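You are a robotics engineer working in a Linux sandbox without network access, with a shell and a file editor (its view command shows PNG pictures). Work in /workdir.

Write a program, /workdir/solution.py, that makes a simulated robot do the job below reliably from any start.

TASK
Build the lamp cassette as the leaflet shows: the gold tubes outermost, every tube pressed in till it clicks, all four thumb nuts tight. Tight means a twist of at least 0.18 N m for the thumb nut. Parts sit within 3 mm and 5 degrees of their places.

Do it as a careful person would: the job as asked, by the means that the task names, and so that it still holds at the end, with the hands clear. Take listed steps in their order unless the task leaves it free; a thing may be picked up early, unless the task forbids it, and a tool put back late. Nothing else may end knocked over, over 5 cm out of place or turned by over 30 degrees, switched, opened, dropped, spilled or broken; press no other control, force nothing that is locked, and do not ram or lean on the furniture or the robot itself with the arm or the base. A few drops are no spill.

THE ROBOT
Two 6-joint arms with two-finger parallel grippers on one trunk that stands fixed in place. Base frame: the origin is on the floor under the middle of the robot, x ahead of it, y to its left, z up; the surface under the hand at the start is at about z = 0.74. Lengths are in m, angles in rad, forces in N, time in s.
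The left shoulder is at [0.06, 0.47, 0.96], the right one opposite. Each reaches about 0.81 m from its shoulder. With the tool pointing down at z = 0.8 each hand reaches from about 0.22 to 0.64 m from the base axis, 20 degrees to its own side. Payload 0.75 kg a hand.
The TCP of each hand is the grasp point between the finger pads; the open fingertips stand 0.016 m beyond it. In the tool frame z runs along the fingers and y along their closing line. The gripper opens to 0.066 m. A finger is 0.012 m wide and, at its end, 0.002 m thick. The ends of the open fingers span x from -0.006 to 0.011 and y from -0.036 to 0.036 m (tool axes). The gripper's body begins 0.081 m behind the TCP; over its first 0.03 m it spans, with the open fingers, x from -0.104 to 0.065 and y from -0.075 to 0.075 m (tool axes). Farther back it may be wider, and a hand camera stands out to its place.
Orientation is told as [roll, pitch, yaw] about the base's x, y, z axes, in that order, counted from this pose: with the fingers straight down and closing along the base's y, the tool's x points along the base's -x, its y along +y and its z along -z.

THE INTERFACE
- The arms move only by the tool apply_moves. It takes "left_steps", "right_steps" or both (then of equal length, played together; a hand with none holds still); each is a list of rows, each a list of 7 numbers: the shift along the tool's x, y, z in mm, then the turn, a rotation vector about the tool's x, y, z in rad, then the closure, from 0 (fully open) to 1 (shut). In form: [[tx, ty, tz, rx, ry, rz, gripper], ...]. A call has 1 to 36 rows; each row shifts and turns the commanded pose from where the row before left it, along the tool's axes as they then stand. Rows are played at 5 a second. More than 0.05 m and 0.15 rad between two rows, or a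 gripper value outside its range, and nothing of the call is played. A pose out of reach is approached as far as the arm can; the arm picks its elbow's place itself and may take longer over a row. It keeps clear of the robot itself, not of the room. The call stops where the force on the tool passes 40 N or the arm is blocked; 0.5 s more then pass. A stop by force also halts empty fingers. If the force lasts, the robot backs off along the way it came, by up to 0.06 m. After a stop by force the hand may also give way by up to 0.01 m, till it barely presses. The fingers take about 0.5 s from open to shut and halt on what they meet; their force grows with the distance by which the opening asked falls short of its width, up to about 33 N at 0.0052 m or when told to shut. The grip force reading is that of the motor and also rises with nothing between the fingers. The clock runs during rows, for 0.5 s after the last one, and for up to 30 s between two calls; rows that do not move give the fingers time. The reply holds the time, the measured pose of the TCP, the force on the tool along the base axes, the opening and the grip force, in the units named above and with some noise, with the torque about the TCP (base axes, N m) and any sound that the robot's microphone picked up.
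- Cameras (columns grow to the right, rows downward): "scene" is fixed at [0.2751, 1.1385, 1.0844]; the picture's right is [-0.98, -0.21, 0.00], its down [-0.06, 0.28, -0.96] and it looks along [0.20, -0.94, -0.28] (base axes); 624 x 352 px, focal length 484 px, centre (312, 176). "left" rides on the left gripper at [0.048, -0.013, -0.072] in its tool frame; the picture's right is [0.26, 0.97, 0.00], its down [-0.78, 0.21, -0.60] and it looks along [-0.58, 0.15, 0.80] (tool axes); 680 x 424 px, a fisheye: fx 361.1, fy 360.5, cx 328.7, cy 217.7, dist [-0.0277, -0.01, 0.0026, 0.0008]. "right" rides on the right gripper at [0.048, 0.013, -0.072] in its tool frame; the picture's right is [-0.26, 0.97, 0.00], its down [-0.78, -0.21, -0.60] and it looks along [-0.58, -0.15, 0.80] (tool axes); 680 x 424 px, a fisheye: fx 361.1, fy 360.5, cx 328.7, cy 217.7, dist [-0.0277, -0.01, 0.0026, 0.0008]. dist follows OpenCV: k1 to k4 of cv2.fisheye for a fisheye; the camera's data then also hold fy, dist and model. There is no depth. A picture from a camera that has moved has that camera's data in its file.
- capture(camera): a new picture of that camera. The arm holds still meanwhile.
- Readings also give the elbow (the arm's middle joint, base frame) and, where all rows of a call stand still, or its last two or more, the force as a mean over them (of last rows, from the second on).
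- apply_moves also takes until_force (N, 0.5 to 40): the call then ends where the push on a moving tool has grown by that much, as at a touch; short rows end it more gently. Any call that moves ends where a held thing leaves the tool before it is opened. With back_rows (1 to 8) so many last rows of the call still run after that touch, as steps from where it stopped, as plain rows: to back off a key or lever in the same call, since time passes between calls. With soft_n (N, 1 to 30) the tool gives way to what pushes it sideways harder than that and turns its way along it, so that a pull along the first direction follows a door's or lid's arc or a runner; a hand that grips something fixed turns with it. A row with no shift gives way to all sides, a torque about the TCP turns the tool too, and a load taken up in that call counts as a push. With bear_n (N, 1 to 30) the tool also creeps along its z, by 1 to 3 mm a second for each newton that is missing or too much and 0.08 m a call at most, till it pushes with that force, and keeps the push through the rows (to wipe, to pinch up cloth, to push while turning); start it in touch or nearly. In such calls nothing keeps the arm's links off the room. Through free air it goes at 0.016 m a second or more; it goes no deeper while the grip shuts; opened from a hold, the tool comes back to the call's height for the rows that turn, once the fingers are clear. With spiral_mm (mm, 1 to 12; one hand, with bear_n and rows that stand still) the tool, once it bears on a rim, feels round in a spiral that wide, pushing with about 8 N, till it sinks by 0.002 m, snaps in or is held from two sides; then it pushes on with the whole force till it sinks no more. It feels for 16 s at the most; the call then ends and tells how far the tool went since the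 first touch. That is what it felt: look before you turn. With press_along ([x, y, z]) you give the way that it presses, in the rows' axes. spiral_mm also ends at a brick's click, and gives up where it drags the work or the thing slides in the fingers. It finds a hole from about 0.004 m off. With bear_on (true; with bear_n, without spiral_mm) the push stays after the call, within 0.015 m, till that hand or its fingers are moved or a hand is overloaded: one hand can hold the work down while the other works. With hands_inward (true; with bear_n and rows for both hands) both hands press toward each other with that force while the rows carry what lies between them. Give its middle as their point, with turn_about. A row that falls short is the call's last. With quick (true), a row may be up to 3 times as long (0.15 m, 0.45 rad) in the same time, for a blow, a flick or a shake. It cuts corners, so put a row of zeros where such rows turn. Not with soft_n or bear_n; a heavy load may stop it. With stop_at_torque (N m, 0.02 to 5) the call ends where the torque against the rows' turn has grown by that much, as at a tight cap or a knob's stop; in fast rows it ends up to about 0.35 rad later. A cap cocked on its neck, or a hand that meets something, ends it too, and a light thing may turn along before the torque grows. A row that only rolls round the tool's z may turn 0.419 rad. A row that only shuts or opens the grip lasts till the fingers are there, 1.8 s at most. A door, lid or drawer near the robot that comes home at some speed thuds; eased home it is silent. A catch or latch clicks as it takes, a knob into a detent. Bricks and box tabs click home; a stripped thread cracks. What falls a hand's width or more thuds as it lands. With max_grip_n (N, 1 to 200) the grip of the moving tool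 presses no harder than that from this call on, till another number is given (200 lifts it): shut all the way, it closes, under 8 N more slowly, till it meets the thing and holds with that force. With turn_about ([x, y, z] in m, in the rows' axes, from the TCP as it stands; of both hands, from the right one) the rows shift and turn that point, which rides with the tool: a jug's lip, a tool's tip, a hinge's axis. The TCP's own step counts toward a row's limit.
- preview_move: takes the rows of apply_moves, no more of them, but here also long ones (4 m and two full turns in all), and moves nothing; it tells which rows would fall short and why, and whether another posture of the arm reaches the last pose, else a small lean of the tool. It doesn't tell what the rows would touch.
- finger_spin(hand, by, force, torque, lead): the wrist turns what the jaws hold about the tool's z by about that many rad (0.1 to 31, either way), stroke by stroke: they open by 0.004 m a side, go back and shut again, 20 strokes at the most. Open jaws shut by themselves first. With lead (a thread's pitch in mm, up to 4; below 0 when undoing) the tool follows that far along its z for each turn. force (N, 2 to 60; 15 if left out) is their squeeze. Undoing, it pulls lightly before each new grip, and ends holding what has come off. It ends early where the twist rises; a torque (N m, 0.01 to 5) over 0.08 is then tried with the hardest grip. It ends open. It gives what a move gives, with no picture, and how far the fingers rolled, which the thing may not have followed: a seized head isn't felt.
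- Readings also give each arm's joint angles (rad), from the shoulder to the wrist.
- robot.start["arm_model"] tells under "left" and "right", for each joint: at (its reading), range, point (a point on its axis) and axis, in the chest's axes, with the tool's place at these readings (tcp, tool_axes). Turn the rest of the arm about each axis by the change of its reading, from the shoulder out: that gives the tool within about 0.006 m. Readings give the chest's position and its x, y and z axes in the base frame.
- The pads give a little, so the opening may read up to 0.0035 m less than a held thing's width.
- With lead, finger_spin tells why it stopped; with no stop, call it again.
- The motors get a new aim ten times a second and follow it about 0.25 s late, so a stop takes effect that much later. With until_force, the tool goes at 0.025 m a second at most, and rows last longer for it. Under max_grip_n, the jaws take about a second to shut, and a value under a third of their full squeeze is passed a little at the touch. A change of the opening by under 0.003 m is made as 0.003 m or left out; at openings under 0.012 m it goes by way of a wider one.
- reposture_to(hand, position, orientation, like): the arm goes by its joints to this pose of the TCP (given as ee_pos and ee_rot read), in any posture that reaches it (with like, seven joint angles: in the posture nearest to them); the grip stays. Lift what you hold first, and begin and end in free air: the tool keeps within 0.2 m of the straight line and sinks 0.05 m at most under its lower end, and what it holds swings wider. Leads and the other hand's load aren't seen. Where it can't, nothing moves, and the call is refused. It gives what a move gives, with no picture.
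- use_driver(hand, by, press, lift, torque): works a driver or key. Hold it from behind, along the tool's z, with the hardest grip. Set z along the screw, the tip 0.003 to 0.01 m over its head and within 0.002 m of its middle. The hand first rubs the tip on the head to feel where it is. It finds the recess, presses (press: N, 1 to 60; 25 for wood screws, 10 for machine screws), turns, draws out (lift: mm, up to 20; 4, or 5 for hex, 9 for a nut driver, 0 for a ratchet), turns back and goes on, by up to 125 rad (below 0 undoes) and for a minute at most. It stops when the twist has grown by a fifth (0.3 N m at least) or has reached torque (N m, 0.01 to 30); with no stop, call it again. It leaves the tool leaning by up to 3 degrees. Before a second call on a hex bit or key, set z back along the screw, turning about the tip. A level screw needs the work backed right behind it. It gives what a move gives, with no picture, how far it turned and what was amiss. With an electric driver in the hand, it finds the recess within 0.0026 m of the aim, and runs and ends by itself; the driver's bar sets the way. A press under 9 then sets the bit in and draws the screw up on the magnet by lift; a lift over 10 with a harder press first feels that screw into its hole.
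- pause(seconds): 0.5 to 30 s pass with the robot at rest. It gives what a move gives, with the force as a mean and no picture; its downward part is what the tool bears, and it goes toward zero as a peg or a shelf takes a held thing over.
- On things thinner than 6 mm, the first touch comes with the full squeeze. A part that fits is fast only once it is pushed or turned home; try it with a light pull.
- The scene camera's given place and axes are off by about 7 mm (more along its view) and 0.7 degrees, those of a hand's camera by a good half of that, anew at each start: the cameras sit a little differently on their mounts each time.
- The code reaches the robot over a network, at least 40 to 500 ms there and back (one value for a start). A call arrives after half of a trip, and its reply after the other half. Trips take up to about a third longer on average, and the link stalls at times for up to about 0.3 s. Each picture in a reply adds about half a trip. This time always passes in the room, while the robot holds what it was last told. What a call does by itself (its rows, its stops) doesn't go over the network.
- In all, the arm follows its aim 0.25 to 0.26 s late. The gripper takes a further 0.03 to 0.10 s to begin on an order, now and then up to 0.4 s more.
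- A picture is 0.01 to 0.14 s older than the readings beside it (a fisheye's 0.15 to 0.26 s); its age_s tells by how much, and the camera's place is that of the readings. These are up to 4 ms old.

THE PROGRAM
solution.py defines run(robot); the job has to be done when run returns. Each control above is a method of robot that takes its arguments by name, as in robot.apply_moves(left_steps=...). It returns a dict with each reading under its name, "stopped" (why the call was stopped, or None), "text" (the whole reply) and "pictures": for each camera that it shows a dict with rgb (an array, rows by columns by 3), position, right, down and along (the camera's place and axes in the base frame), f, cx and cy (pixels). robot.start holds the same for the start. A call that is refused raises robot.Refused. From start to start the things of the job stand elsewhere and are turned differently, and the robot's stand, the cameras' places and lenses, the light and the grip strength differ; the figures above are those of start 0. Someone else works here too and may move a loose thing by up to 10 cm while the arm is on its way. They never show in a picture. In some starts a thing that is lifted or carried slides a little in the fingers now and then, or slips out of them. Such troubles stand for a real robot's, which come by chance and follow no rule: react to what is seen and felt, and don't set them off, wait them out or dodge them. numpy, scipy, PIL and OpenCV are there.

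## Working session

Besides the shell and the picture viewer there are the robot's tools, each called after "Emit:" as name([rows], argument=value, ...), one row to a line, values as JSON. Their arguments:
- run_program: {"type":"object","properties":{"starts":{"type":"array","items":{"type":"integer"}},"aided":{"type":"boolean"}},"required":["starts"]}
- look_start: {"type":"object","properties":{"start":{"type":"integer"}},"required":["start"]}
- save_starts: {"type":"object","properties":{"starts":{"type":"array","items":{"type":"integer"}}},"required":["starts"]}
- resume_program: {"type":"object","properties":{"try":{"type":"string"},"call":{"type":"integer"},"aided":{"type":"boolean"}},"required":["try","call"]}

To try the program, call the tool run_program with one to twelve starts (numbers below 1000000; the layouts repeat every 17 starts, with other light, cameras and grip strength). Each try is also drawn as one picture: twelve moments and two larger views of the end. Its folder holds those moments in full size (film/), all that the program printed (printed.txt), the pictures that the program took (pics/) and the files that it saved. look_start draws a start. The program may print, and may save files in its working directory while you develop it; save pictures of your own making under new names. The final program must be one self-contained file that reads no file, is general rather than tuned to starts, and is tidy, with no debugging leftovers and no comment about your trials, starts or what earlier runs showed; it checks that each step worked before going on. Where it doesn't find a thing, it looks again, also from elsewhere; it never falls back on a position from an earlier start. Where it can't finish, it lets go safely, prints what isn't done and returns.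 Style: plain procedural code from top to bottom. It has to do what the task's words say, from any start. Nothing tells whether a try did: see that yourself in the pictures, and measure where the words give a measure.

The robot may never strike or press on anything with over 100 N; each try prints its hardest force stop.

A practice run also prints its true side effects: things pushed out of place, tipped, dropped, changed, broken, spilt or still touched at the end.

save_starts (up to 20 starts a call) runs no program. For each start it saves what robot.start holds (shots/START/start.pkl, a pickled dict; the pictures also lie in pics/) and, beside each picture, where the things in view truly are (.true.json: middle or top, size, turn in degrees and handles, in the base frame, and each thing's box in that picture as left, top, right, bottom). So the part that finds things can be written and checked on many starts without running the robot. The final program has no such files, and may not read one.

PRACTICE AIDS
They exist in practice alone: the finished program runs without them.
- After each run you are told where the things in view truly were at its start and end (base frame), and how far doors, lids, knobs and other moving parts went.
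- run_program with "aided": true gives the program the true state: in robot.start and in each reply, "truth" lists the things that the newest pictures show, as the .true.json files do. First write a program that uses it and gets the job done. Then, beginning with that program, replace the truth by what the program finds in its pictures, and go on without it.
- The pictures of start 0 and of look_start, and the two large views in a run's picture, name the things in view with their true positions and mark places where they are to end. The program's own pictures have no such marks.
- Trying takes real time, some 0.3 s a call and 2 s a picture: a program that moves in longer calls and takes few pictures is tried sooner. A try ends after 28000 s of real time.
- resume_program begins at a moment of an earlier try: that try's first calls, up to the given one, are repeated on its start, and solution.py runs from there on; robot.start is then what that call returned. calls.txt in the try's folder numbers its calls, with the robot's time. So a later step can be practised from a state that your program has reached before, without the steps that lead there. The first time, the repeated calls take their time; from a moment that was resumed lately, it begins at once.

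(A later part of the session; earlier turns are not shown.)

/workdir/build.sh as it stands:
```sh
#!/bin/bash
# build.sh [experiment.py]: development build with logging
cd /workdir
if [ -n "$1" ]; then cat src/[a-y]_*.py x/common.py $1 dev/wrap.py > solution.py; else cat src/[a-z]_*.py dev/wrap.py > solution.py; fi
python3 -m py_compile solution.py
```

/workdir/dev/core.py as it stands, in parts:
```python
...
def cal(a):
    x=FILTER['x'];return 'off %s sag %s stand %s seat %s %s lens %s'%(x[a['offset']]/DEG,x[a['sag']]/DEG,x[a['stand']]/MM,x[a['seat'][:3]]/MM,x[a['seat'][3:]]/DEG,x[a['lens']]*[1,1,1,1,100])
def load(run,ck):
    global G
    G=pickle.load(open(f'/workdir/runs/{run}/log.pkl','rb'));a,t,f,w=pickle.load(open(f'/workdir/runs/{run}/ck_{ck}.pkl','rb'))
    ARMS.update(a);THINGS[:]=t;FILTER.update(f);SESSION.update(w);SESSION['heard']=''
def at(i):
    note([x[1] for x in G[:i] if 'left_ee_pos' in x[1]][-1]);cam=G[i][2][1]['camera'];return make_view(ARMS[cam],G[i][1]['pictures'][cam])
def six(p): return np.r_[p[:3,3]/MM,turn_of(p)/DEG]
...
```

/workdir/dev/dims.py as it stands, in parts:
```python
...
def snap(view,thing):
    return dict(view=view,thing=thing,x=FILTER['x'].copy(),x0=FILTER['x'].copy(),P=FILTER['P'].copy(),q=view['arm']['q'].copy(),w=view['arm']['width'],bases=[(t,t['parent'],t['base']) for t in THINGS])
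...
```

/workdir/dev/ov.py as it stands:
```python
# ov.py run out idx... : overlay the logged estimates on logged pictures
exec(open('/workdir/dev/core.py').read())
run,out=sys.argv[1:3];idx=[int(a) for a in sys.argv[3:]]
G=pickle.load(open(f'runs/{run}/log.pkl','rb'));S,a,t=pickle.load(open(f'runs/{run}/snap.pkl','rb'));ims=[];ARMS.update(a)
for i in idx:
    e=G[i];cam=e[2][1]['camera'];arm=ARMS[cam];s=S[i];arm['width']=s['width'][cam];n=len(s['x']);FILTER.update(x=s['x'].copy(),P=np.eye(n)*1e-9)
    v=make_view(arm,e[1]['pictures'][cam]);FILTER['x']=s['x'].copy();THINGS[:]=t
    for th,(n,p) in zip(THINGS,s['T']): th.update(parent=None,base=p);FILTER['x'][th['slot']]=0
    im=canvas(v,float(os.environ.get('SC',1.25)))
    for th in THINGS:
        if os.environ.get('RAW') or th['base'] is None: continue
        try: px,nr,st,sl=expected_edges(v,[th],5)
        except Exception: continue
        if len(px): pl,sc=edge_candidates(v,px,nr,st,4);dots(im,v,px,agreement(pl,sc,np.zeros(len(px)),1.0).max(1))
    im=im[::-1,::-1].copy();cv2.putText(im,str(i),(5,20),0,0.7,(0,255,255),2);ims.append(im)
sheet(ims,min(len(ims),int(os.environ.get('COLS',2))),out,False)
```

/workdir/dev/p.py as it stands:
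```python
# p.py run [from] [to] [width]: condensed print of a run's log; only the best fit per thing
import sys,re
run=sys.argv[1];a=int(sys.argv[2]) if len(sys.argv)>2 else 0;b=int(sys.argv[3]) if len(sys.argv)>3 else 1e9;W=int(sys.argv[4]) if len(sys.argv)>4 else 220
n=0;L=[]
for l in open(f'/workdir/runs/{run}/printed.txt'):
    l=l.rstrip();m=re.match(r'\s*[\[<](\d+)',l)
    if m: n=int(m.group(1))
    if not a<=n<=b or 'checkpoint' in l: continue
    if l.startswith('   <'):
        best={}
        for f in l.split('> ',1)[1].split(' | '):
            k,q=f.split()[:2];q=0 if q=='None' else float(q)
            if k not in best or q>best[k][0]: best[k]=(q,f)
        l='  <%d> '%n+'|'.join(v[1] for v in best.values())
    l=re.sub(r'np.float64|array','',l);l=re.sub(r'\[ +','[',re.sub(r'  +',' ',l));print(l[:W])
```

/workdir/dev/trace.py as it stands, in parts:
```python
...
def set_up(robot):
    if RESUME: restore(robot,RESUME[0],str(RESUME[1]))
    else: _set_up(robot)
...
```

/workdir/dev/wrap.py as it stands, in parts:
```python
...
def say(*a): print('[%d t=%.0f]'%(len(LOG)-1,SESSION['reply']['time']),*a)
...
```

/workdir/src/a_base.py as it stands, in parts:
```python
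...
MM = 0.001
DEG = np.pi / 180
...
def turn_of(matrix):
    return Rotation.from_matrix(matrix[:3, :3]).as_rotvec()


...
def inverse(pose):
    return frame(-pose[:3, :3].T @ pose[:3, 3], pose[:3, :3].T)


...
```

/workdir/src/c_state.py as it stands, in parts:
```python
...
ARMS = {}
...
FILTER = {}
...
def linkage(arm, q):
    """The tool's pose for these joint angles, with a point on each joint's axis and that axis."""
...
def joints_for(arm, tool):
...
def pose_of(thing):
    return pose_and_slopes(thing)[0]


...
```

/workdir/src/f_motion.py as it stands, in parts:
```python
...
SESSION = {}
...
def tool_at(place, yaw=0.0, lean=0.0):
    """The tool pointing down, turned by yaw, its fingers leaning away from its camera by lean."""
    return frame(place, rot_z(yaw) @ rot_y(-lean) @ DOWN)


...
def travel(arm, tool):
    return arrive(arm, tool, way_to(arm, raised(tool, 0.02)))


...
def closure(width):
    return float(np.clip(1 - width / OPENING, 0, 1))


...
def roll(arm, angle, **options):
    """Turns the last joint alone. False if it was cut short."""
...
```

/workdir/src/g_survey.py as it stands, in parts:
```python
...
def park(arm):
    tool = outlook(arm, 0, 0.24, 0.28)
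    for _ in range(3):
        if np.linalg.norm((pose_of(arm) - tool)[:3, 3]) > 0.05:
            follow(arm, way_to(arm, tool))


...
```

View /workdir/v/a.png

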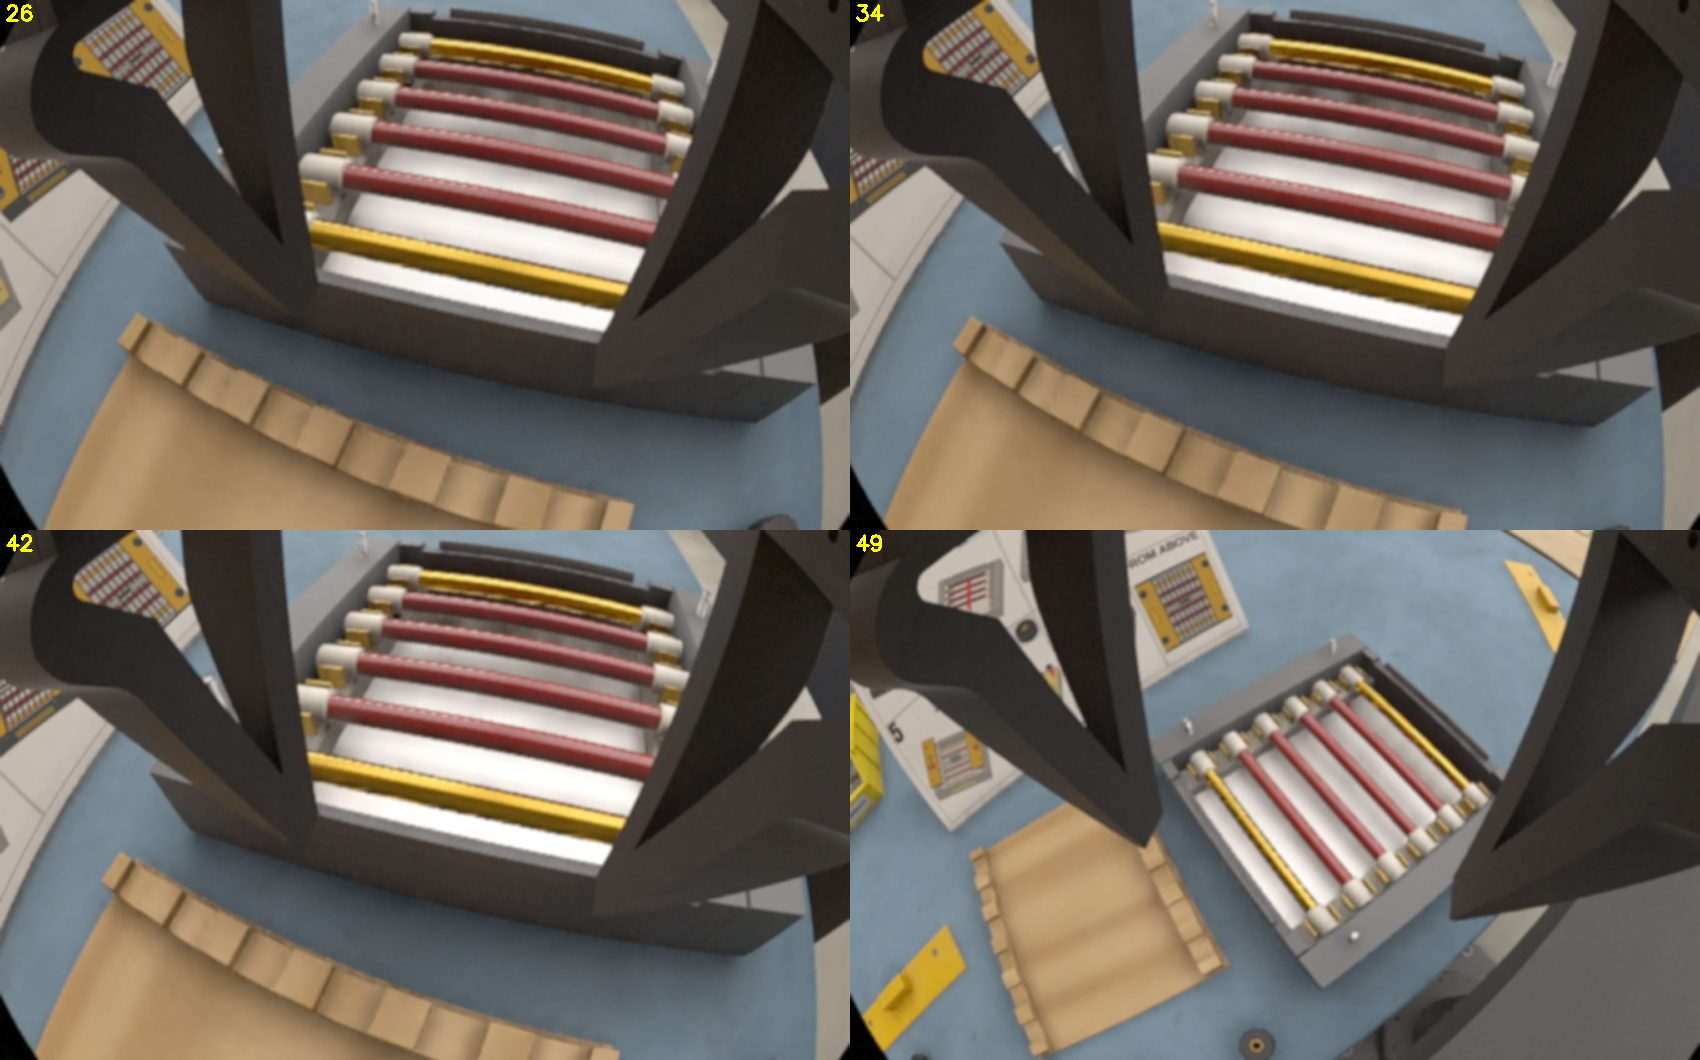

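```bash
cd /workdir && python3 dev/p.py 035_start16 1290 1440 200 | cut -c1-200; python3 dev/p.py 035_start16 1019 1066 200; python3 dev/p.py 035_start16 742 920 160 | grep -v "^ <" | head -30
```

```text
 <1290> housing0 0.87 [-0.7 -0.7 -0.4]|nut9 0.91 [-0.1 -0.3 -0.4]
[1290 t=1859] place nut9 True (([0.21, 0.01, 6.5 , -0.08, 0.05]), ([0.264, -0.007, 0.803], 151.0, 0))
[1290 t=1859] ===== tighten_nut ['nut7']
[1290 t=1859] plan_twist cost 0.0 None left
 <1295> housing0 0.88 [-5.3 -5. 1.9]|nut7 0.92 [0.4 0.2 -1. ]
 <1299> housing0 0.92 [-0.3 -0.2 0.8]|nut7 0.92 [0.4 0. -0.4]
 <1309> housing0 0.93 [-0.7 0.2 0.2]|nut7 0.89 [0. -0. 0.3]
 <1317> housing0 0.92 [-0.1 -0.3 0.2]|nut7 0.91 [-0.2 -0. 0.8]
 <1327> housing0 0.90 [-0.2 0. 0.4]|nut7 0.87 [-0.3 -0. 1. ]
 <1335> housing0 0.90 [-0.2 0.1 -0.1]|nut7 0.86 [-0.2 -0. 0.7]
 <1343> housing0 0.88 [-0.5 -0.3 0.3]|nut7 0.87 [-0.2 -0.1 0.7]
 <1351> housing0 0.85 [-0.3 0. 0.4]|nut7 0.85 [-0.3 -0. 1. ]
 <1359> housing0 0.83 [-0.7 -0.2 -0. ]|nut7 0.88 [-0.1 -0. 0.6]
 [1361 t=1984 apply_moves] stopped in row 3 (left hand): the torque grew by the amount asked; the commanded pose is now the measured one
 <1367> housing0 0.87 [-0.1 -0. -0.1]|nut7 0.88 [-0.1 -0. 0.5]
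[1372 t=1995] twists_on -0.018 q -2.45
[1376 t=1998] twists_on 0.188 q -2.31
[1379 t=2001] twists_on 0.248 q -2.17
[1382 t=2004] twists_on 0.433 q -2.03
 <1386> housing0 0.89 [-0.5 -1.2 -0.8]|nut7 0.89 [-0.1 0. 0.5]
[1386 t=2008] tighten True (([11.99, -80.38, 2.55]), ([0.267, 0.156, 0.797], 98.0, 0))
[1386 t=2008] ===== tighten_nut ['nut9']
[1386 t=2008] plan_twist cost 0.0 None right
 <1392> housing0 0.83 [-10.6 -3.4 2.5]|nut9 0.95 [-0.1 0. -0.2]
 <1396> housing0 0.77 [1.1 -0.3 -0.1]|nut9 0.87 [0.1 0.1 0.2]
[1404 t=2036] settle False miss 3.34
 [1406 t=2038 apply_moves] stopped in row 3 (right hand): the torque grew by the amount asked; the commanded pose is now the measured one
 <1412> housing0 0.78 [-0.1 0.3 -0. ]|nut9 0.85 [-0. 0.1 0.1]
[1420 t=2054] settle False miss 3.15
[1425 t=2058] twists_on 0.048 q -2.46
[1429 t=2062] twists_on 0.241 q -2.31
[1432 t=2065] twists_on 0.265 q -2.17
[1435 t=2068] twists_on 0.331 q -2.03
 <1439> housing0 0.79 [-1.7 -3.9 1.3]|nut9 0.93 [-0. 0.1 -0.6]
[1439 t=2072] tighten False (([12.35, 79.86, 8.28]), ([0.262, -0.004, 0.802], 114.0, 0))
[1439 t=2072] plan_twist cost 0.0 None right
 <1019> housing0 0.86 [-2.6 7.8 -0.5]|cradle1 0.68 [-3.1 2.6 -10.1]|nut10 0.96 [-0.6 0.5 0.6]
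[1019 t=1543] shove [-0. -0.04 -0. ] -> (([376.19, 73.46]), (-1.1408664075203376)) true ([0.376, 0.071, 0.771], -1.0, 0)
 <1024> cover5 0.89 [0.1 -0.1 0.1]|housing0 0.86 [1.2 -12.1 0.5]|studs6 None [0. 0. 0.]
[1024 t=1553] inspect_seat True err [-6.11 1.06 42.24 0.24 -0.37 -1.74]
 <1028> cover5 0.93 [0. -0.1 -0.1]|housing0 0.84 [-0.2 -0.2 0. ]|studs6 None [0. 0. 0.]
[1028 t=1557] inspect_seat True err [-9.46 3.33 29.99 1.1 -0.15 -0.26]
 <1032> cover5 0.93 [0. -0.1 -0.2]|housing0 0.84 [-1.4 -0.5 1. ]|studs6 None [0. 0. 0.]
[1032 t=1561] inspect_seat True err [2.16 1.58 16.45 0.53 -0.2 0.06]
 <1036> cover5 0.92 [0. -0.1 -0.1]|housing0 0.83 [0.2 -0.1 -0.1]|studs6 None [0. 0. 0.]
[1036 t=1565] inspect_seat True err [1.6 -0.23 11.84 0.47 -0.32 -0.01]
[1045 t=1574] sink from err [0.24 0.11 10.42 -0.04 0.13 -0.09] dz [-5.8 -7.5 -9. -11.1 -11.6 -11.5 -11.8] dxy [0.9 0.9 0.7] to err [0.22 -1.02 -1.35 0.02 0.25 -0.17]
 <1047> cover5 0.86 [-0. -0.1 -0.4]|housing0 0.77 [0.1 -0.1 -0.3]|studs6 0.58 [-0.2 -0.2 0. ]
[1047 t=1575] inspect_seat True err [0.92 -0.85 -1.35 0.25 0.03 0.21]
 <1051> housing0 0.84 [2.8 0.1 -0.9]|cover5 0.94 [-1.4 -0.3 3.5]
[1051 t=1580] place cover5 False (([-1.02, 0.16, -3.33, -0.64, 0.57]), ([0.278, 0.072, 0.795], 179.0, 0))
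[1051 t=1580] plan_part cost 11.0 left cover5 lean -0 width 52 shift None
 <1056> finger 0.69 [0. 0. 0.]|housing0 0.81 [4.5 5. 3.3]|cover5 0.92 [0.5 -0. -0.4]
 <1060> finger 0.91 [0. 0. 0.]|housing0 0.75 [-0.9 0.6 1.4]|cover5 0.72 [0.2 0.2 0.2]
 <1066> cover5 0.65 [1.3 -0.2 -2.1]
[1066 t=1603] take cover5 True width 51.3 in hand [1.87 -0.16 -2.09 0.11 -1.27 0.34]
[742 t=1207] plan_part cost 4.6 right guard2 lean 25 width 39 shift None
[762 t=1235] take guard2 True width 39.4 in hand [1.17 -1.21 4.26 2.81 0.27 -0.88]
[766 t=1242] forget housing0
[766 t=1242] inspect_seat False
[766 t=1242] place guard2 False False
[775 t=1266] inspect_seat True err [-23.02 -18.46 44.77 -2.57 4.97 -4.49]
[779 t=1272] inspect_seat True err [-1. -2.3 26.12 -1.63 1.72 0.93]
[783 t=1276] inspect_seat True err [-4.44 0.59 6.18 0.22 0.76 -0.34]
[787 t=1279] inspect_seat True err [-4. 0.01 4.56 0.03 0.66 -0.09]
[791 t=1284] sink from err [-1.23 -1.02 3.52 -0.52 0.3 0.01] dz [-0.1 -0.1] dxy [0.1 0.1] to err [-1.13 -0.86 3.42 -0.4 0.29 0.01]
[797 t=1290] sink from err [-1.04 -0.13 5.31 -0.08 0.17 -0.51] dz [-2. -2. -2.1 -2.1] dxy [0.5 0.5 0.3] to err [-0.93 -0.45 3.2 -0.19 0.18 -0.45]
[802 t=1295] sink from err [-1.66 -1.28 4.02 -0.28 0.34 0.03] dz [-0.6 -0.6 -0.7] dxy [0.2 0.2 0.2] to err [-1.73 -1.11 3.32 -0.17 0.29 0. ]
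[807 t=1300] sink from err [-0.27 -0.19 6.55 -0.18 0.07 0.32] dz [-0.4 -0.5 -0.9] dxy [0.3 0.6 0.9] to err [0.66 0.31 5.65 0.04 -0.15 0.1 ]
[813 t=1306] sink from err [-2.44 -0.51 6.9 -0.07 0.07 -0.03] dz [-3. -3.5 -3.5 -3.5] dxy [1. 1. 0.9] to err [-2.82 -1.1 3.39 -0.17 0.29 -0.11]
[819 t=1311] sink from err [0.89 -1.01 6.85 -0.18 0.18 -0.04] dz [-2.8 -3.6 -3.7 -4. ] dxy [1.1 1.2 0.7] to err [0.63 -1.09 2.81 -0.42 -0.02 -0.08]
[821 t=1313] inspect_seat True err [-1.05 0.52 3.65 -0.06 0.36 -0.21]
[826 t=1318] inspect_seat True err [-1.38 0.93 12.59 0.42 0.18 -0.16]
[830 t=1322] inspect_seat True err [-1.61 0.94 13.14 -0.12 0.28 -0.1 ]
[837 t=1329] sink from err [-0.22 1.39 9.75 -0.01 -0.02 0.1 ] dz [-0.5 -1. -2.7 -5.2 -6.3] dxy [0.5 0.7 0.8] to err [0.37 2.89 3.44 0.25 -0.45 -0.1 ]
[846 t=1338] sink from err [0.16 0.02 13.43 0.28 -0.08 0.13] dz [-2.4 -3.4 -4.6 -6.8 -9.2 -10.4 -10.4] dxy [0.7 0.6 1. ] to err [-0.17 1.79 3.03 0.55 -0.14 -0.4
[853 t=1345] sink from err [1.63 0.37 9.93 -0.02 -0.39 0.22] dz [-1.5 -2.9 -4.7 -6. -6.8] dxy [0.5 0.7 1.1] to err [1.43 1.44 3.15 0.15 -0.18 -0.21]
[860 t=1351] sink from err [-0.95 0.87 9.32 0.27 -0.13 -0.07] dz [-1.1 -2.5 -4.1 -6.1 -6.1] dxy [0.2 0.4 0.6] to err [-1.46 1.84 3.2 0.26 -0.13 -0.43]
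[868 t=1359] sink from err [0.87 -0.25 10.63 0.28 -0.03 -0.14] dz [-1.8 -3.3 -4.4 -6.3 -7.5 -7.5] dxy [0.3 0.7 0.7] to err [0.42 0.92 3.12 0.26 -0.13 -0.48]
[874 t=1365] sink from err [-0.98 1.14 6.96 -0.4 0.36 0.14] dz [-1.2 -2.6 -2.7 -2.9] dxy [0.1 0.2 0.4] to err [-0.12 1.58 4.05 -0.36 0.1 0.02]
[878 t=1368] inspect_seat True err [-0.43 3.49 13.55 9.2 0.21 -0.31]
[882 t=1372] inspect_seat True err [-2.8 0.9 9.63 -0.37 0.37 -0.09]
[888 t=1379] sink from err [-1.59 -0.98 8.92 0.17 0.12 0.05] dz [-2.8 -3.5 -3.7 -3.8] dxy [0.3 0.4 0.6] to err [-1.58 -0.27 5.12 0.28 0.01 -0.15]
[894 t=1384] sink from err [0.66 -1.44 6.85 -0.4 0.19 -0.09] dz [-1.7 -1.9 -2.7 -3.6] dxy [0.2 0.5 0.5] to err [1.48 -0.47 3.27 -0.29 0.02 -0.25]
[901 t=1391] sink from err [-0.89 2.84 10.3 0.27 -0.11 0.13] dz [-2. -2.2 -5.6 -6. -6.3] dxy [0.2 0.4 0.3] to err [-0.87 3.02 3.99 0.26 -0.17 -0.3 ]
[908 t=1398] sink from err [0.28 0.82 11.06 0.21 -0.27 0.08] dz [-1.8 -4.1 -4.8 -5.1 -6.2] dxy [0.1 0.8 0.2] to err [1.14 1.04 4.86 0.14 -0.44 -0.49]
```

```bash
cd /workdir && cat > /tmp/a.py <<'E'
exec(open('/workdir/dev/core.py').read())
load('035_start16',10)
for h,R in (('left',list(range(1291,1312))+list(range(1355,1386))),('right',range(1388,1440))):
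  for i in R:
    e=G[i];r=e[1]
    if 'left_ee_pos' not in r: print(i,e[2][0]);continue
    k=e[2][1];rows=k.get(h+'_steps')
    print(i,e[2][0][:5],np.array(r[h+'_ee_pos'])*1e3,'q6',r[h+'_joint angles'][6],'F',r[h+'_ft_force'],'T',r[h+'_torque'],'w',r[h+'_grip_width'],len(rows) if rows else '',round(sum(x[5] for x in rows),2) if rows else '')
E
python3 /tmp/a.py
```

```text
1291 apply [252.  129.4 862.7] q6 2.32 F [7.4, -13.6, -2.8] T [0.25, 0.25, 0.02] w 0.0389 36 -3.44
1292 apply [258.7 152.9 864.2] q6 2.705 F [7.2, -9.7, -3.3] T [0.18, 0.19, 0.02] w 0.0389 6 -0.39
1293 repos [260.5 150.3 846.5] q6 2.7 F [1.4, -2.4, 6.1] T [0.35, 0.14, -0.07] w 0.0389  
1294 pause [260.4 150.6 845.3] q6 2.7 F [0.5, -1.3, 5.5] T [0.32, 0.13, -0.08] w 0.0389  
1295 capture
1296 apply [263.7 157.1 836. ] q6 2.709 F [0.2, -2.7, 6.2] T [0.28, 0.26, 0.05] w 0.0389 2 -0.01
1297 repos [265.4 155.  817.5] q6 2.698 F [0.6, -3.0, 5.4] T [0.3, 0.13, -0.06] w 0.0389  
1298 pause [265.1 155.9 815.6] q6 2.698 F [0.3, 0.6, 4.9] T [0.05, 0.07, 0.02] w 0.0389  
1299 capture
1300 apply [263.7 157.3 834.8] q6 2.709 F [0.2, 1.7, -9.4] T [-0.36, -0.2, 0.04] w 0.0389 3 0.01
1301 repos [265.3 154.5 817.2] q6 2.691 F [1.4, -3.2, 5.6] T [0.33, 0.17, -0.06] w 0.0389  
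1302 apply [264.7 154.5 815.8] q6 2.698 F [-1.3, 1.3, 8.5] T [-0.01, 0.06, 0.04] w 0.0246 1 0.0
1303 apply [263.2 153.7 814.8] q6 -2.691 F [-2.0, -1.1, 12.0] T [-0.27, -0.11, 0.11] w 0.0243 14 5.4
1304 apply [263.  153.6 814.9] q6 -2.697 F [-2.4, 1.3, 0.4] T [-0.01, -0.08, -0.07] w 0.0383 1 0.0
1305 apply [264.7 155.7 814.1] q6 2.688 F [0.9, -0.7, 4.2] T [0.16, 0.03, -0.07] w 0.0383 14 -5.4
1306 apply [263.6 157.1 835.4] q6 2.704 F [-0.2, 1.5, -8.8] T [-0.37, -0.15, 0.05] w 0.0383 3 0.01
1307 repos [265.  154.3 817. ] q6 2.7 F [1.5, -3.0, 5.2] T [0.3, 0.12, -0.07] w 0.0383  
1308 pause [264.6 154.9 815.4] q6 2.698 F [1.0, -3.3, 5.1] T [0.34, 0.13, -0.06] w 0.0383  
1309 capture
1310 apply [264.5 155.1 815.2] q6 2.7 F [-0.4, 0.5, 5.0] T [-0.13, -0.12, -0.05] w 0.0251 1 0.0
1311 apply [263.1 154.  814.8] q6 -2.691 F [-1.3, -2.8, 10.6] T [-0.37, -0.15, 0.15] w 0.0251 14 5.4
1355 apply [264.  157.5 810.2] q6 2.681 F [-0.2, 0.1, 3.3] T [0.06, -0.06, -0.08] w 0.0381 14 -5.4
1356 apply [262.8 159.3 830.3] q6 2.71 F [-0.7, 1.8, -8.8] T [-0.38, -0.15, 0.03] w 0.0381 3 0.02
1357 repos [265.  156.2 812. ] q6 2.702 F [2.0, -2.8, 5.5] T [0.29, 0.14, -0.05] w 0.0381  
1358 pause [264.8 157.1 810.7] q6 2.698 F [1.4, -2.5, 4.8] T [0.32, 0.14, -0.11] w 0.0381  
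1359 capture
1360 apply [264.4 157.2 810.5] q6 2.698 F [-0.6, 0.6, 5.4] T [-0.15, 0.0, 0.02] w 0.0248 1 0.0
1361 apply [265.8 158.3 810.7] q6 2.327 F [0.6, 1.9, 6.6] T [-0.35, -0.14, -0.24] w 0.0243 14 5.39
1362 apply [265.6 158.  810.7] q6 2.353 F [-1.2, 4.4, 0.3] T [-0.09, -0.14, -0.04] w 0.0383 1 0.0
1363 apply [265.4 157.5 810.7] q6 2.723 F [0.5, -0.3, 0.6] T [0.24, 0.18, 0.03] w 0.0383 1 -0.37
1364 apply [264.8 155.3 835.5] q6 2.744 F [-1.0, 2.4, -9.1] T [-0.34, -0.13, 0.07] w 0.0383 3 0.02
1365 repos [265.  157.3 812.1] q6 2.698 F [1.1, -2.3, 6.0] T [0.35, 0.17, -0.09] w 0.0383  
1366 pause [264.7 158.  810.8] q6 2.693 F [0.3, -1.0, 5.0] T [0.26, 0.08, -0.04] w 0.0383  
1367 capture
1368 apply [265.  158.2 810.3] q6 2.644 F [2.1, -3.4, 4.8] T [0.35, 0.18, -0.04] w 0.0383 1 0.05
1369 apply [264.9 158.4 810.1] q6 2.601 F [-1.7, 1.2, 2.8] T [-0.29, -0.21, 0.03] w 0.0383 1 0.05
1370 apply [264.6 158.9 809.2] q6 2.552 F [-3.9, 5.2, 2.5] T [-0.31, -0.25, 0.02] w 0.0383 1 0.05
1371 apply [264.4 159.  809.1] q6 2.498 F [1.0, -2.7, 4.1] T [0.25, 0.08, -0.04] w 0.0383 1 0.05
1372 apply [264.5 159.2 808.9] q6 2.443 F [0.1, -2.1, 3.0] T [0.21, 0.1, -0.06] w 0.0383 1 0.05
1373 apply [265.1 159.3 808.8] q6 2.44 F [0.8, -1.2, 5.4] T [0.25, 0.02, -0.07] w 0.0246 1 0.0
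1374 apply [265.3 159.2 808.9] q6 2.41 F [0.8, -3.7, 6.4] T [0.4, -0.02, 0.13] w 0.0246 1 0.05
1375 apply [265.6 159.3 808.9] q6 2.36 F [1.5, -3.4, 4.3] T [0.31, 0.08, 0.17] w 0.0246 1 0.05
1376 apply [265.8 159.7 808.9] q6 2.314 F [-0.5, 5.2, 0.6] T [-0.31, -0.3, 0.26] w 0.0246 1 0.05
1377 apply [266.  160.  808.9] q6 2.253 F [1.1, 1.2, 4.0] T [0.25, 0.06, 0.17] w 0.0243 1 0.05
1378 apply [266.3 160.2 808.9] q6 2.208 F [1.2, 1.2, 5.1] T [0.21, 0.07, 0.21] w 0.024 1 0.05
1379 apply [266.5 160.1 808.9] q6 2.166 F [1.4, 0.2, 4.8] T [0.29, 0.16, 0.36] w 0.024 1 0.05
1380 apply [267.  160.1 809.1] q6 2.119 F [-0.2, 3.7, 2.9] T [-0.24, -0.24, 0.41] w 0.024 1 0.05
1381 apply [267.2 160.1 809.1] q6 2.073 F [-0.2, 3.5, 0.8] T [-0.18, -0.12, 0.44] w 0.024 1 0.05
1382 apply [267.4 160.1 809.1] q6 2.028 F [-1.1, 3.0, 0.1] T [-0.05, -0.13, 0.45] w 0.024 1 0.05
1383 apply [266.  159.7 808.8] q6 1.997 F [-2.7, 3.6, 2.1] T [-0.29, -0.25, 0.04] w 0.0378 1 0.0
1384 apply [263.7 161.2 835.7] q6 1.998 F [-1.1, 1.6, -9.3] T [-0.32, -0.2, 0.02] w 0.0378 5 -0.0
1385 pause [263.8 161.  836.6] q6 1.998 F [0.0, 1.6, -8.3] T [-0.31, -0.2, 0.0] w 0.0378  
1388 apply [268.   -9.  860.2] q6 -2.697 F [-5.2, -10.4, -3.0] T [0.17, -0.16, -0.03] w 0.0383 36 -3.86
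1389 apply [268.   -7.4 859.8] q6 -2.704 F [6.3, 17.0, 0.2] T [-0.31, 0.02, 0.0] w 0.0383 2 0.0
1390 repos [268.5  -5.9 831.6] q6 -2.702 F [1.0, 3.7, 4.3] T [-0.15, 0.14, -0.01] w 0.0383  
1391 pause [268.3  -5.8 830.1] q6 -2.702 F [2.0, 4.1, 4.3] T [-0.18, 0.13, -0.01] w 0.0383  
1392 capture
1393 apply [256.4  -8.6 827.7] q6 -2.709 F [8.2, 18.0, -3.6] T [-0.3, 0.0, 0.02] w 0.0383 3 -0.01
1394 repos [256.1  -7.2 800.5] q6 -2.698 F [1.1, 4.1, 7.3] T [-0.24, 0.1, -0.03] w 0.0383  
1395 pause [256.1  -7.2 800.3] q6 -2.693 F [1.6, 3.8, 9.0] T [-0.36, 0.04, -0.08] w 0.0383  
1396 capture
1397 apply [256.6  -8.7 826.6] q6 -2.71 F [-1.3, -2.6, -7.3] T [0.19, -0.16, 0.01] w 0.0383 3 0.0
1398 repos [256.2  -6.5 800.4] q6 -2.695 F [2.1, 3.0, 7.0] T [-0.15, 0.1, -0.04] w 0.0383  
1399 apply [256.   -7.7 826.7] q6 -2.709 F [-2.6, -3.3, -6.9] T [0.2, -0.2, 0.01] w 0.0383 3 0.0
1400 repos [256.5  -6.8 800.4] q6 -2.695 F [1.6, 4.6, 7.9] T [-0.31, 0.06, -0.04] w 0.0383  
1401 apply [255.8  -8.  826.6] q6 -2.709 F [-1.0, -2.7, -7.2] T [0.24, -0.2, -0.01] w 0.0383 3 0.0
1402 repos [256.1  -6.5 800.4] q6 -2.697 F [2.0, 3.8, 6.9] T [-0.24, 0.14, -0.04] w 0.0383  
1403 apply [256.6  -8.4 826.9] q6 -2.707 F [-3.0, -4.2, -7.1] T [0.21, -0.23, -0.01] w 0.0383 3 0.0
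1404 repos [256.3  -6.9 800.7] q6 -2.697 F [2.4, 4.1, 7.3] T [-0.27, 0.13, 0.01] w 0.0383  
1405 apply [258.6  -8.4 800.3] q6 -2.693 F [-0.9, -7.7, 8.2] T [0.04, -0.14, -0.04] w 0.0221 1 0.0
1406 apply [257.5  -7.3 800.3] q6 -2.473 F [-2.5, -5.0, -1.5] T [0.35, -0.24, -0.07] w 0.0221 14 5.39
1407 apply [257.4  -7.1 800.4] q6 -2.478 F [-1.6, -2.7, 0.2] T [0.03, 0.02, 0.0] w 0.0381 1 0.0
1408 apply [257.2  -7.  800.4] q6 -2.709 F [0.0, 3.0, -0.2] T [-0.28, 0.03, 0.01] w 0.0381 1 -0.23
1409 apply [258.5  -4.4 837.6] q6 -2.724 F [-2.4, -2.1, -6.7] T [0.21, -0.21, -0.02] w 0.0381 3 0.01
1410 repos [256.4  -7.3 800.3] q6 -2.698 F [-0.3, -2.8, 5.2] T [-0.01, 0.0, -0.04] w 0.0381  
1411 pause [256.4  -7.2 800.3] q6 -2.697 F [-0.5, -2.8, 7.0] T [0.02, -0.06, -0.08] w 0.0381  
1412 capture
1413 apply [256.1  -8.6 826.6] q6 -2.71 F [-0.4, -1.3, -6.5] T [0.22, -0.16, 0.03] w 0.0381 3 0.0
1414 repos [256.8  -7.  800.3] q6 -2.698 F [2.1, 3.5, 6.7] T [-0.21, 0.09, -0.01] w 0.0381  
1415 apply [256.5  -8.1 827.2] q6 -2.709 F [-0.4, -1.4, -5.8] T [0.15, -0.14, 0.01] w 0.0381 3 0.0
1416 repos [256.8  -7.1 800.5] q6 -2.702 F [1.6, 4.5, 8.1] T [-0.3, 0.08, -0.03] w 0.0381  
1417 apply [256.4  -8.3 826.9] q6 -2.709 F [-2.7, -3.0, -6.5] T [0.2, -0.18, 0.0] w 0.0381 3 0.0
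1418 repos [256.7  -6.7 800.6] q6 -2.7 F [1.9, 4.8, 9.3] T [-0.3, 0.09, -0.05] w 0.0381  
1419 apply [256.3  -8.8 826.7] q6 -2.707 F [-2.2, -3.4, -7.5] T [0.24, -0.16, -0.01] w 0.0381 3 0.0
1420 repos [256.5  -6.9 800.8] q6 -2.697 F [2.8, 4.2, 8.2] T [-0.3, 0.1, -0.05] w 0.0381  
1421 apply [257.   -6.5 800.7] q6 -2.651 F [1.8, 4.6, 7.6] T [-0.34, 0.11, 0.0] w 0.0381 1 0.05
1422 apply [257.6  -6.5 800.6] q6 -2.601 F [0.7, -2.0, 5.3] T [0.13, -0.08, 0.03] w 0.0381 1 0.05
1423 apply [258.4  -6.9 800.4] q6 -2.553 F [1.5, 2.0, 7.6] T [-0.04, -0.06, 0.0] w 0.0381 1 0.05
1424 apply [259.1  -7.5 800.3] q6 -2.499 F [1.7, 1.0, 7.8] T [-0.12, -0.2, 0.07] w 0.0383 1 0.05
1425 apply [259.9  -7.8 800.5] q6 -2.459 F [2.6, 1.7, 8.0] T [-0.19, -0.24, 0.14] w 0.0383 1 0.05
1426 apply [259.   -7.3 800.6] q6 -2.449 F [1.0, -0.3, 6.7] T [-0.12, 0.16, 0.06] w 0.0224 1 0.0
1427 apply [259.   -7.1 800.7] q6 -2.417 F [1.5, -0.3, 5.1] T [-0.41, -0.21, 0.24] w 0.0224 1 0.05
1428 apply [258.8  -7.  800.7] q6 -2.358 F [1.0, 0.4, 3.8] T [-0.33, 0.14, 0.14] w 0.0224 1 0.05
1429 apply [258.8  -6.8 800.7] q6 -2.314 F [3.1, 5.5, 5.9] T [-0.57, -0.17, 0.33] w 0.0224 1 0.05
1430 apply [258.5  -6.5 800.4] q6 -2.264 F [0.3, -5.3, 3.2] T [-0.06, -0.14, 0.23] w 0.0224 1 0.05
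1431 apply [258.4  -6.4 800.4] q6 -2.22 F [-0.8, -5.1, 4.4] T [-0.32, -0.14, 0.29] w 0.0224 1 0.05
1432 apply [258.4  -6.2 800.4] q6 -2.169 F [-1.0, -5.2, 3.2] T [-0.22, -0.19, 0.27] w 0.0224 1 0.05
1433 apply [258.3  -6.  800.4] q6 -2.117 F [1.4, 0.6, 2.0] T [-0.43, -0.04, 0.28] w 0.0224 1 0.05
1434 apply [258.6  -5.9 800.5] q6 -2.072 F [-0.8, -3.4, 2.5] T [-0.29, -0.15, 0.34] w 0.0224 1 0.05
1435 apply [258.6  -5.7 800.5] q6 -2.026 F [2.5, 0.8, 2.4] T [-0.45, -0.01, 0.36] w 0.0224 1 0.05
1436 apply [258.   -5.2 800.6] q6 -1.998 F [3.9, 5.4, 5.5] T [0.02, -0.11, 0.07] w 0.0378 1 0.0
1437 apply [256.5  -6.8 828.7] q6 -1.998 F [-0.4, -2.9, -8.2] T [0.27, -0.11, 0.01] w 0.0383 6 -0.01
1438 pause [256.3  -6.5 829.4] q6 -1.998 F [0.1, -0.5, -7.3] T [0.22, -0.12, 0.01] w 0.0383  
1439 capture
```

```bash
cd /workdir && cat > /tmp/a.py <<'E'
exec(open('/workdir/dev/core.py').read())
load('035_start16',18)
for i in (1297,1390,1394,1398,1410):
    print(G[i][2][1]['position'],G[i][1]['right_ee_pos'],G[i][1]['left_ee_pos'])
print(G[1394][1]['text'])
S,a,t=pickle.load(open('runs/035_start16/snap.pkl','rb'))
for i in (1392,1396,1412):
    v=at(i);FILTER['x']=S[i]['x'].copy();print(i,six(pose_of(ARMS['right']))[:3],[ (n,six(p)[:3]) for n,p in S[i]['T'] if n in('housing','nut')],cal(ARMS['right']))
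print(cal(ARMS['left']))
E
python3 /tmp/a.py; python3 dev/ov.py 035_start16 v/a.png 1299 1392 1396 1412
```

```text
[0.26549896393991895, 0.15540048331437975, 0.8164502199418564] [0.3071, -0.4708, 1.0238] [0.2654, 0.155, 0.8175]
[0.26786691920423933, -0.005117756276813505, 0.8333093965576109] [0.2685, -0.0059, 0.8316] [0.3012, 0.4701, 1.0193]
[0.2555751356258608, -0.006898444428119105, 0.8017182165049018] [0.2561, -0.0072, 0.8005] [0.3014, 0.4702, 1.0196]
[0.25591839482829515, -0.006052939038816081, 0.8012535999493173] [0.2562, -0.0065, 0.8004] [0.3014, 0.4703, 1.0199]
[0.25591839482829515, -0.006052939038816081, 0.8012535999493173] [0.2564, -0.0073, 0.8003] [0.3016, 0.4706, 1.02]
time: 2025.4
left_ee_pos: [0.3014, 0.4702, 1.0196]
left_ee_rot: [-0.019, 0.159, -0.023]
left_ft_force: [-1.7, -0.6, -2.3]
left_torque: [-0.02, -0.13, 0.03]
left_grip_width: 0.0378
left_finger_force: 0.2
left_joint angles: [-0.012, -0.271, 0.0, 2.004, 0.012, 1.571, -0.035]
left_elbow: [0.037, 0.4698, 1.265]
right_ee_pos: [0.2561, -0.0072, 0.8005]
right_ee_rot: [-0.002, -0.004, -2.419]
right_ft_force: [1.1, 4.1, 7.3]
right_torque: [-0.24, 0.1, -0.03]
right_grip_width: 0.0383
right_finger_force: 0.3
right_joint angles: [1.168, 0.714, 0.0, 1.37, 0.003, 1.059, -2.698]
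right_elbow: [0.1549, -0.2479, 1.1481]
chest position: [0.0001, -0.0002, 0.96]
chest axes: [[1.0, 0.0, 0.0], [0.0, 1.0, 0.0], [0.0, 0.0, 1.0]]
stops so far: 6, the hardest at 40 N
1392 [263.8   -8.94 837.22] [('housing', array([365.7 ,  69.35, 739.5 ])), ('nut', array([257.37, 151.66, 788.2 ])), ('nut', array([473.98, -12.95, 793.68])), ('nut', array([253.62,  -8.44, 793.67])), ('nut', array([478.75, 146.77, 793.72]))] off [-0.6   0.07 -0.84  0.24  1.15 -1.57] sag [ 0.94 -0.64 -1.29] stand [-8.75 -0.26 -0.19] seat [1.96 2.21 3.62] [-0.51  0.52 -0.44] lens [-2.04 -2.09  0.7  -0.43  0.21]
1396 [251.22 -10.6  807.65] [('housing', array([365.73,  68.98, 739.47])), ('nut', array([257.61, 151.57, 788.17])), ('nut', array([473.79, -13.6 , 793.64])), ('nut', array([253.55,  -8.51, 793.51])), ('nut', array([478.97, 146.11, 793.71]))] off [-0.58  0.03 -0.79  0.2   1.25 -1.56] sag [ 0.93 -0.64 -1.31] stand [-8.73 -0.19 -0.05] seat [1.91 2.2  3.62] [-0.52  0.54 -0.43] lens [-2.06 -2.12  0.67 -0.42  0.21]
1412 [251.65 -10.7  807.74] [('housing', array([365.8 ,  68.59, 739.47])), ('nut', array([257.68, 151.18, 788.17])), ('nut', array([473.86, -14.01, 793.64])), ('nut', array([253.67,  -8.95, 793.4 ])), ('nut', array([479.05, 145.7 , 793.71]))] off [-0.58  0.03 -0.79  0.19  1.27 -1.56] sag [ 0.93 -0.64 -1.31] stand [-8.73 -0.18 -0.05] seat [1.91 2.2  3.62] [-0.52  0.54 -0.43] lens [-2.07 -2.13  0.65 -0.41  0.21]
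off [-1.57  0.53 -0.4   1.42  1.43 -2.3 ] sag [ 0.55  0.51 -0.48] stand [ 0.21  0.22 -1.6 ] seat [0.81 1.96 7.88] [-0.71  0.2   0.  ] lens [ 0.26 -1.44 -1.34 -0.84 -0.21]
```

View /workdir/v/a.png

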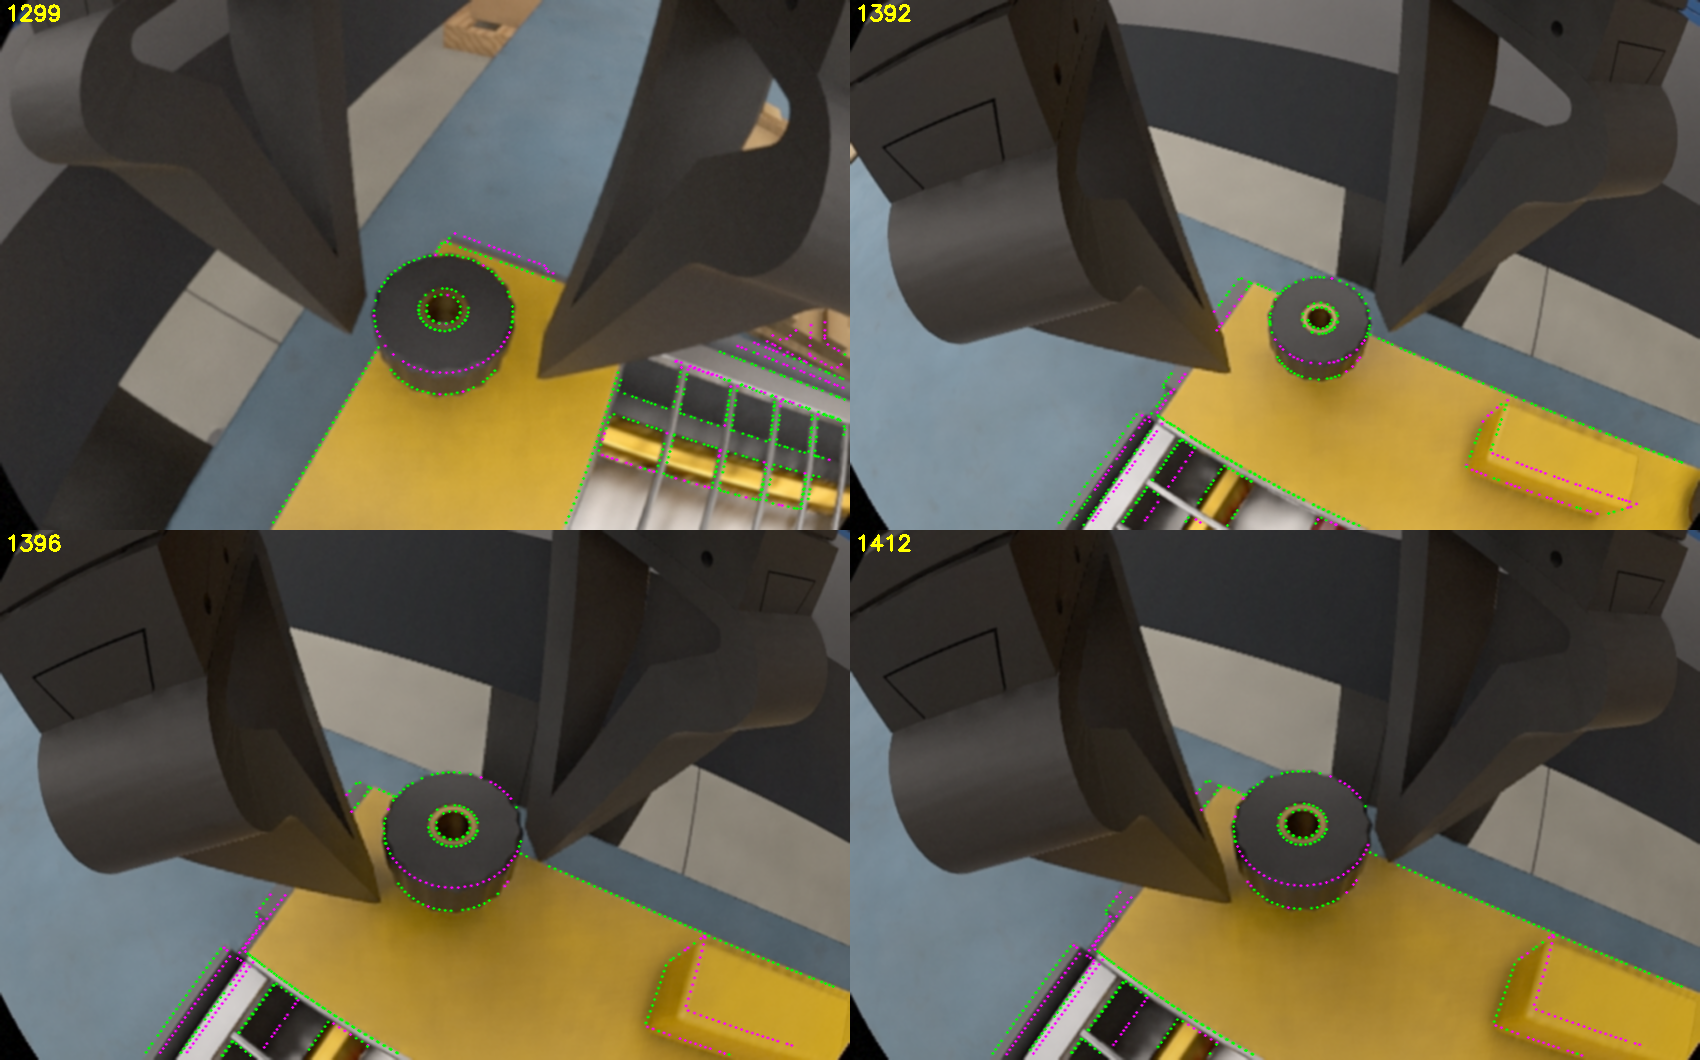

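```bash
cd /workdir && cat x/common.py | head -60; cat dev/sub.py; ls runs/035_start16/film
```

```text
def sub(f,a,b,n=1):
    f='/workdir/'+f;s=open(f).read();assert a in s,(f,a);open(f,'w').write(s.replace(a,b,n if n else -1))
def between(f,a,b,new):
    f='/workdir/'+f;s=open(f).read();i=s.index(a);j=s.index(b,i+1) if b else len(s);open(f,'w').write(s[:i]+new+s[j:])
00_0s.png
01_50s.png
02_134s.png
03_210s.png
04_326s.png
05_499s.png
06_757s.png
07_932s.png
08_1146s.png
09_1409s.png
10_1921s.png
11_2192s.png
```

```bash
cd /workdir && mv dev/resume.json dev/resume.old && cat > x/trunk.py <<'E'
def survey(): pass
bring_housing_near=sort_tubes=install=tighten_nut=plan_part=plan_twist=survey
def run(robot):
    set_up(robot)
    arm=ARMS['right'];park(ARMS['left']);arm['grip']=closure(0.038)
    FILTER['x'][:]=0
    for x,y in ((0.28,0.0),(0.255,0.0),(0.235,0.0),(0.235,-0.09)):
        p=np.array([x,y,0.85])
        tool=tool_at(p,joints_for(arm,tool_at(p,0))[5]+2.7)
        travel(arm,tool);say('at',x,y,pose_of(arm)[:3,3]/MM)
        out=[]
        for k in range(12):
            ok=roll(arm,0.2);r=SESSION['reply']
            out.append('%4.0f:(%.0f %.0f|%.0f %.0f|%.2f)'%(np.degrees(r['right_ee_rot'][2]),r['right_ee_pos'][0]/MM,r['right_ee_pos'][1]/MM,*r['right_ft_force'][:2],r['right_torque'][2]))
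            if not ok: break
        print(' '.join(out))
        if x==0.255: robot.capture(camera='scene')
    arm['aim']=arm['q']
    for y in (0,-0.1,-0.18):
      row=[]
      for yaw in (0,45,90,135,160,180,200,225,270):
        lim=None
        for x in np.arange(0.29,0.16,-0.015):
            d=inverse(linkage(arm,arm['aim'])[0])@tool_at([x,y,0.815],yaw*DEG)
            t=robot.preview_move(right_steps=[list(np.r_[d[:3,3]/MM,turn_of(d),0.4])])['text']
            if y==0 and yaw==180: print(round(x,3),t[:200].replace('\n',' '))
            if 'itself' in t or 'robot' in t or 'trunk' in t: lim=x;break
        row.append((yaw,lim and round(lim,3)))
      print(y,row)
E
./build.sh x/trunk.py
```

```text
(no output)
```

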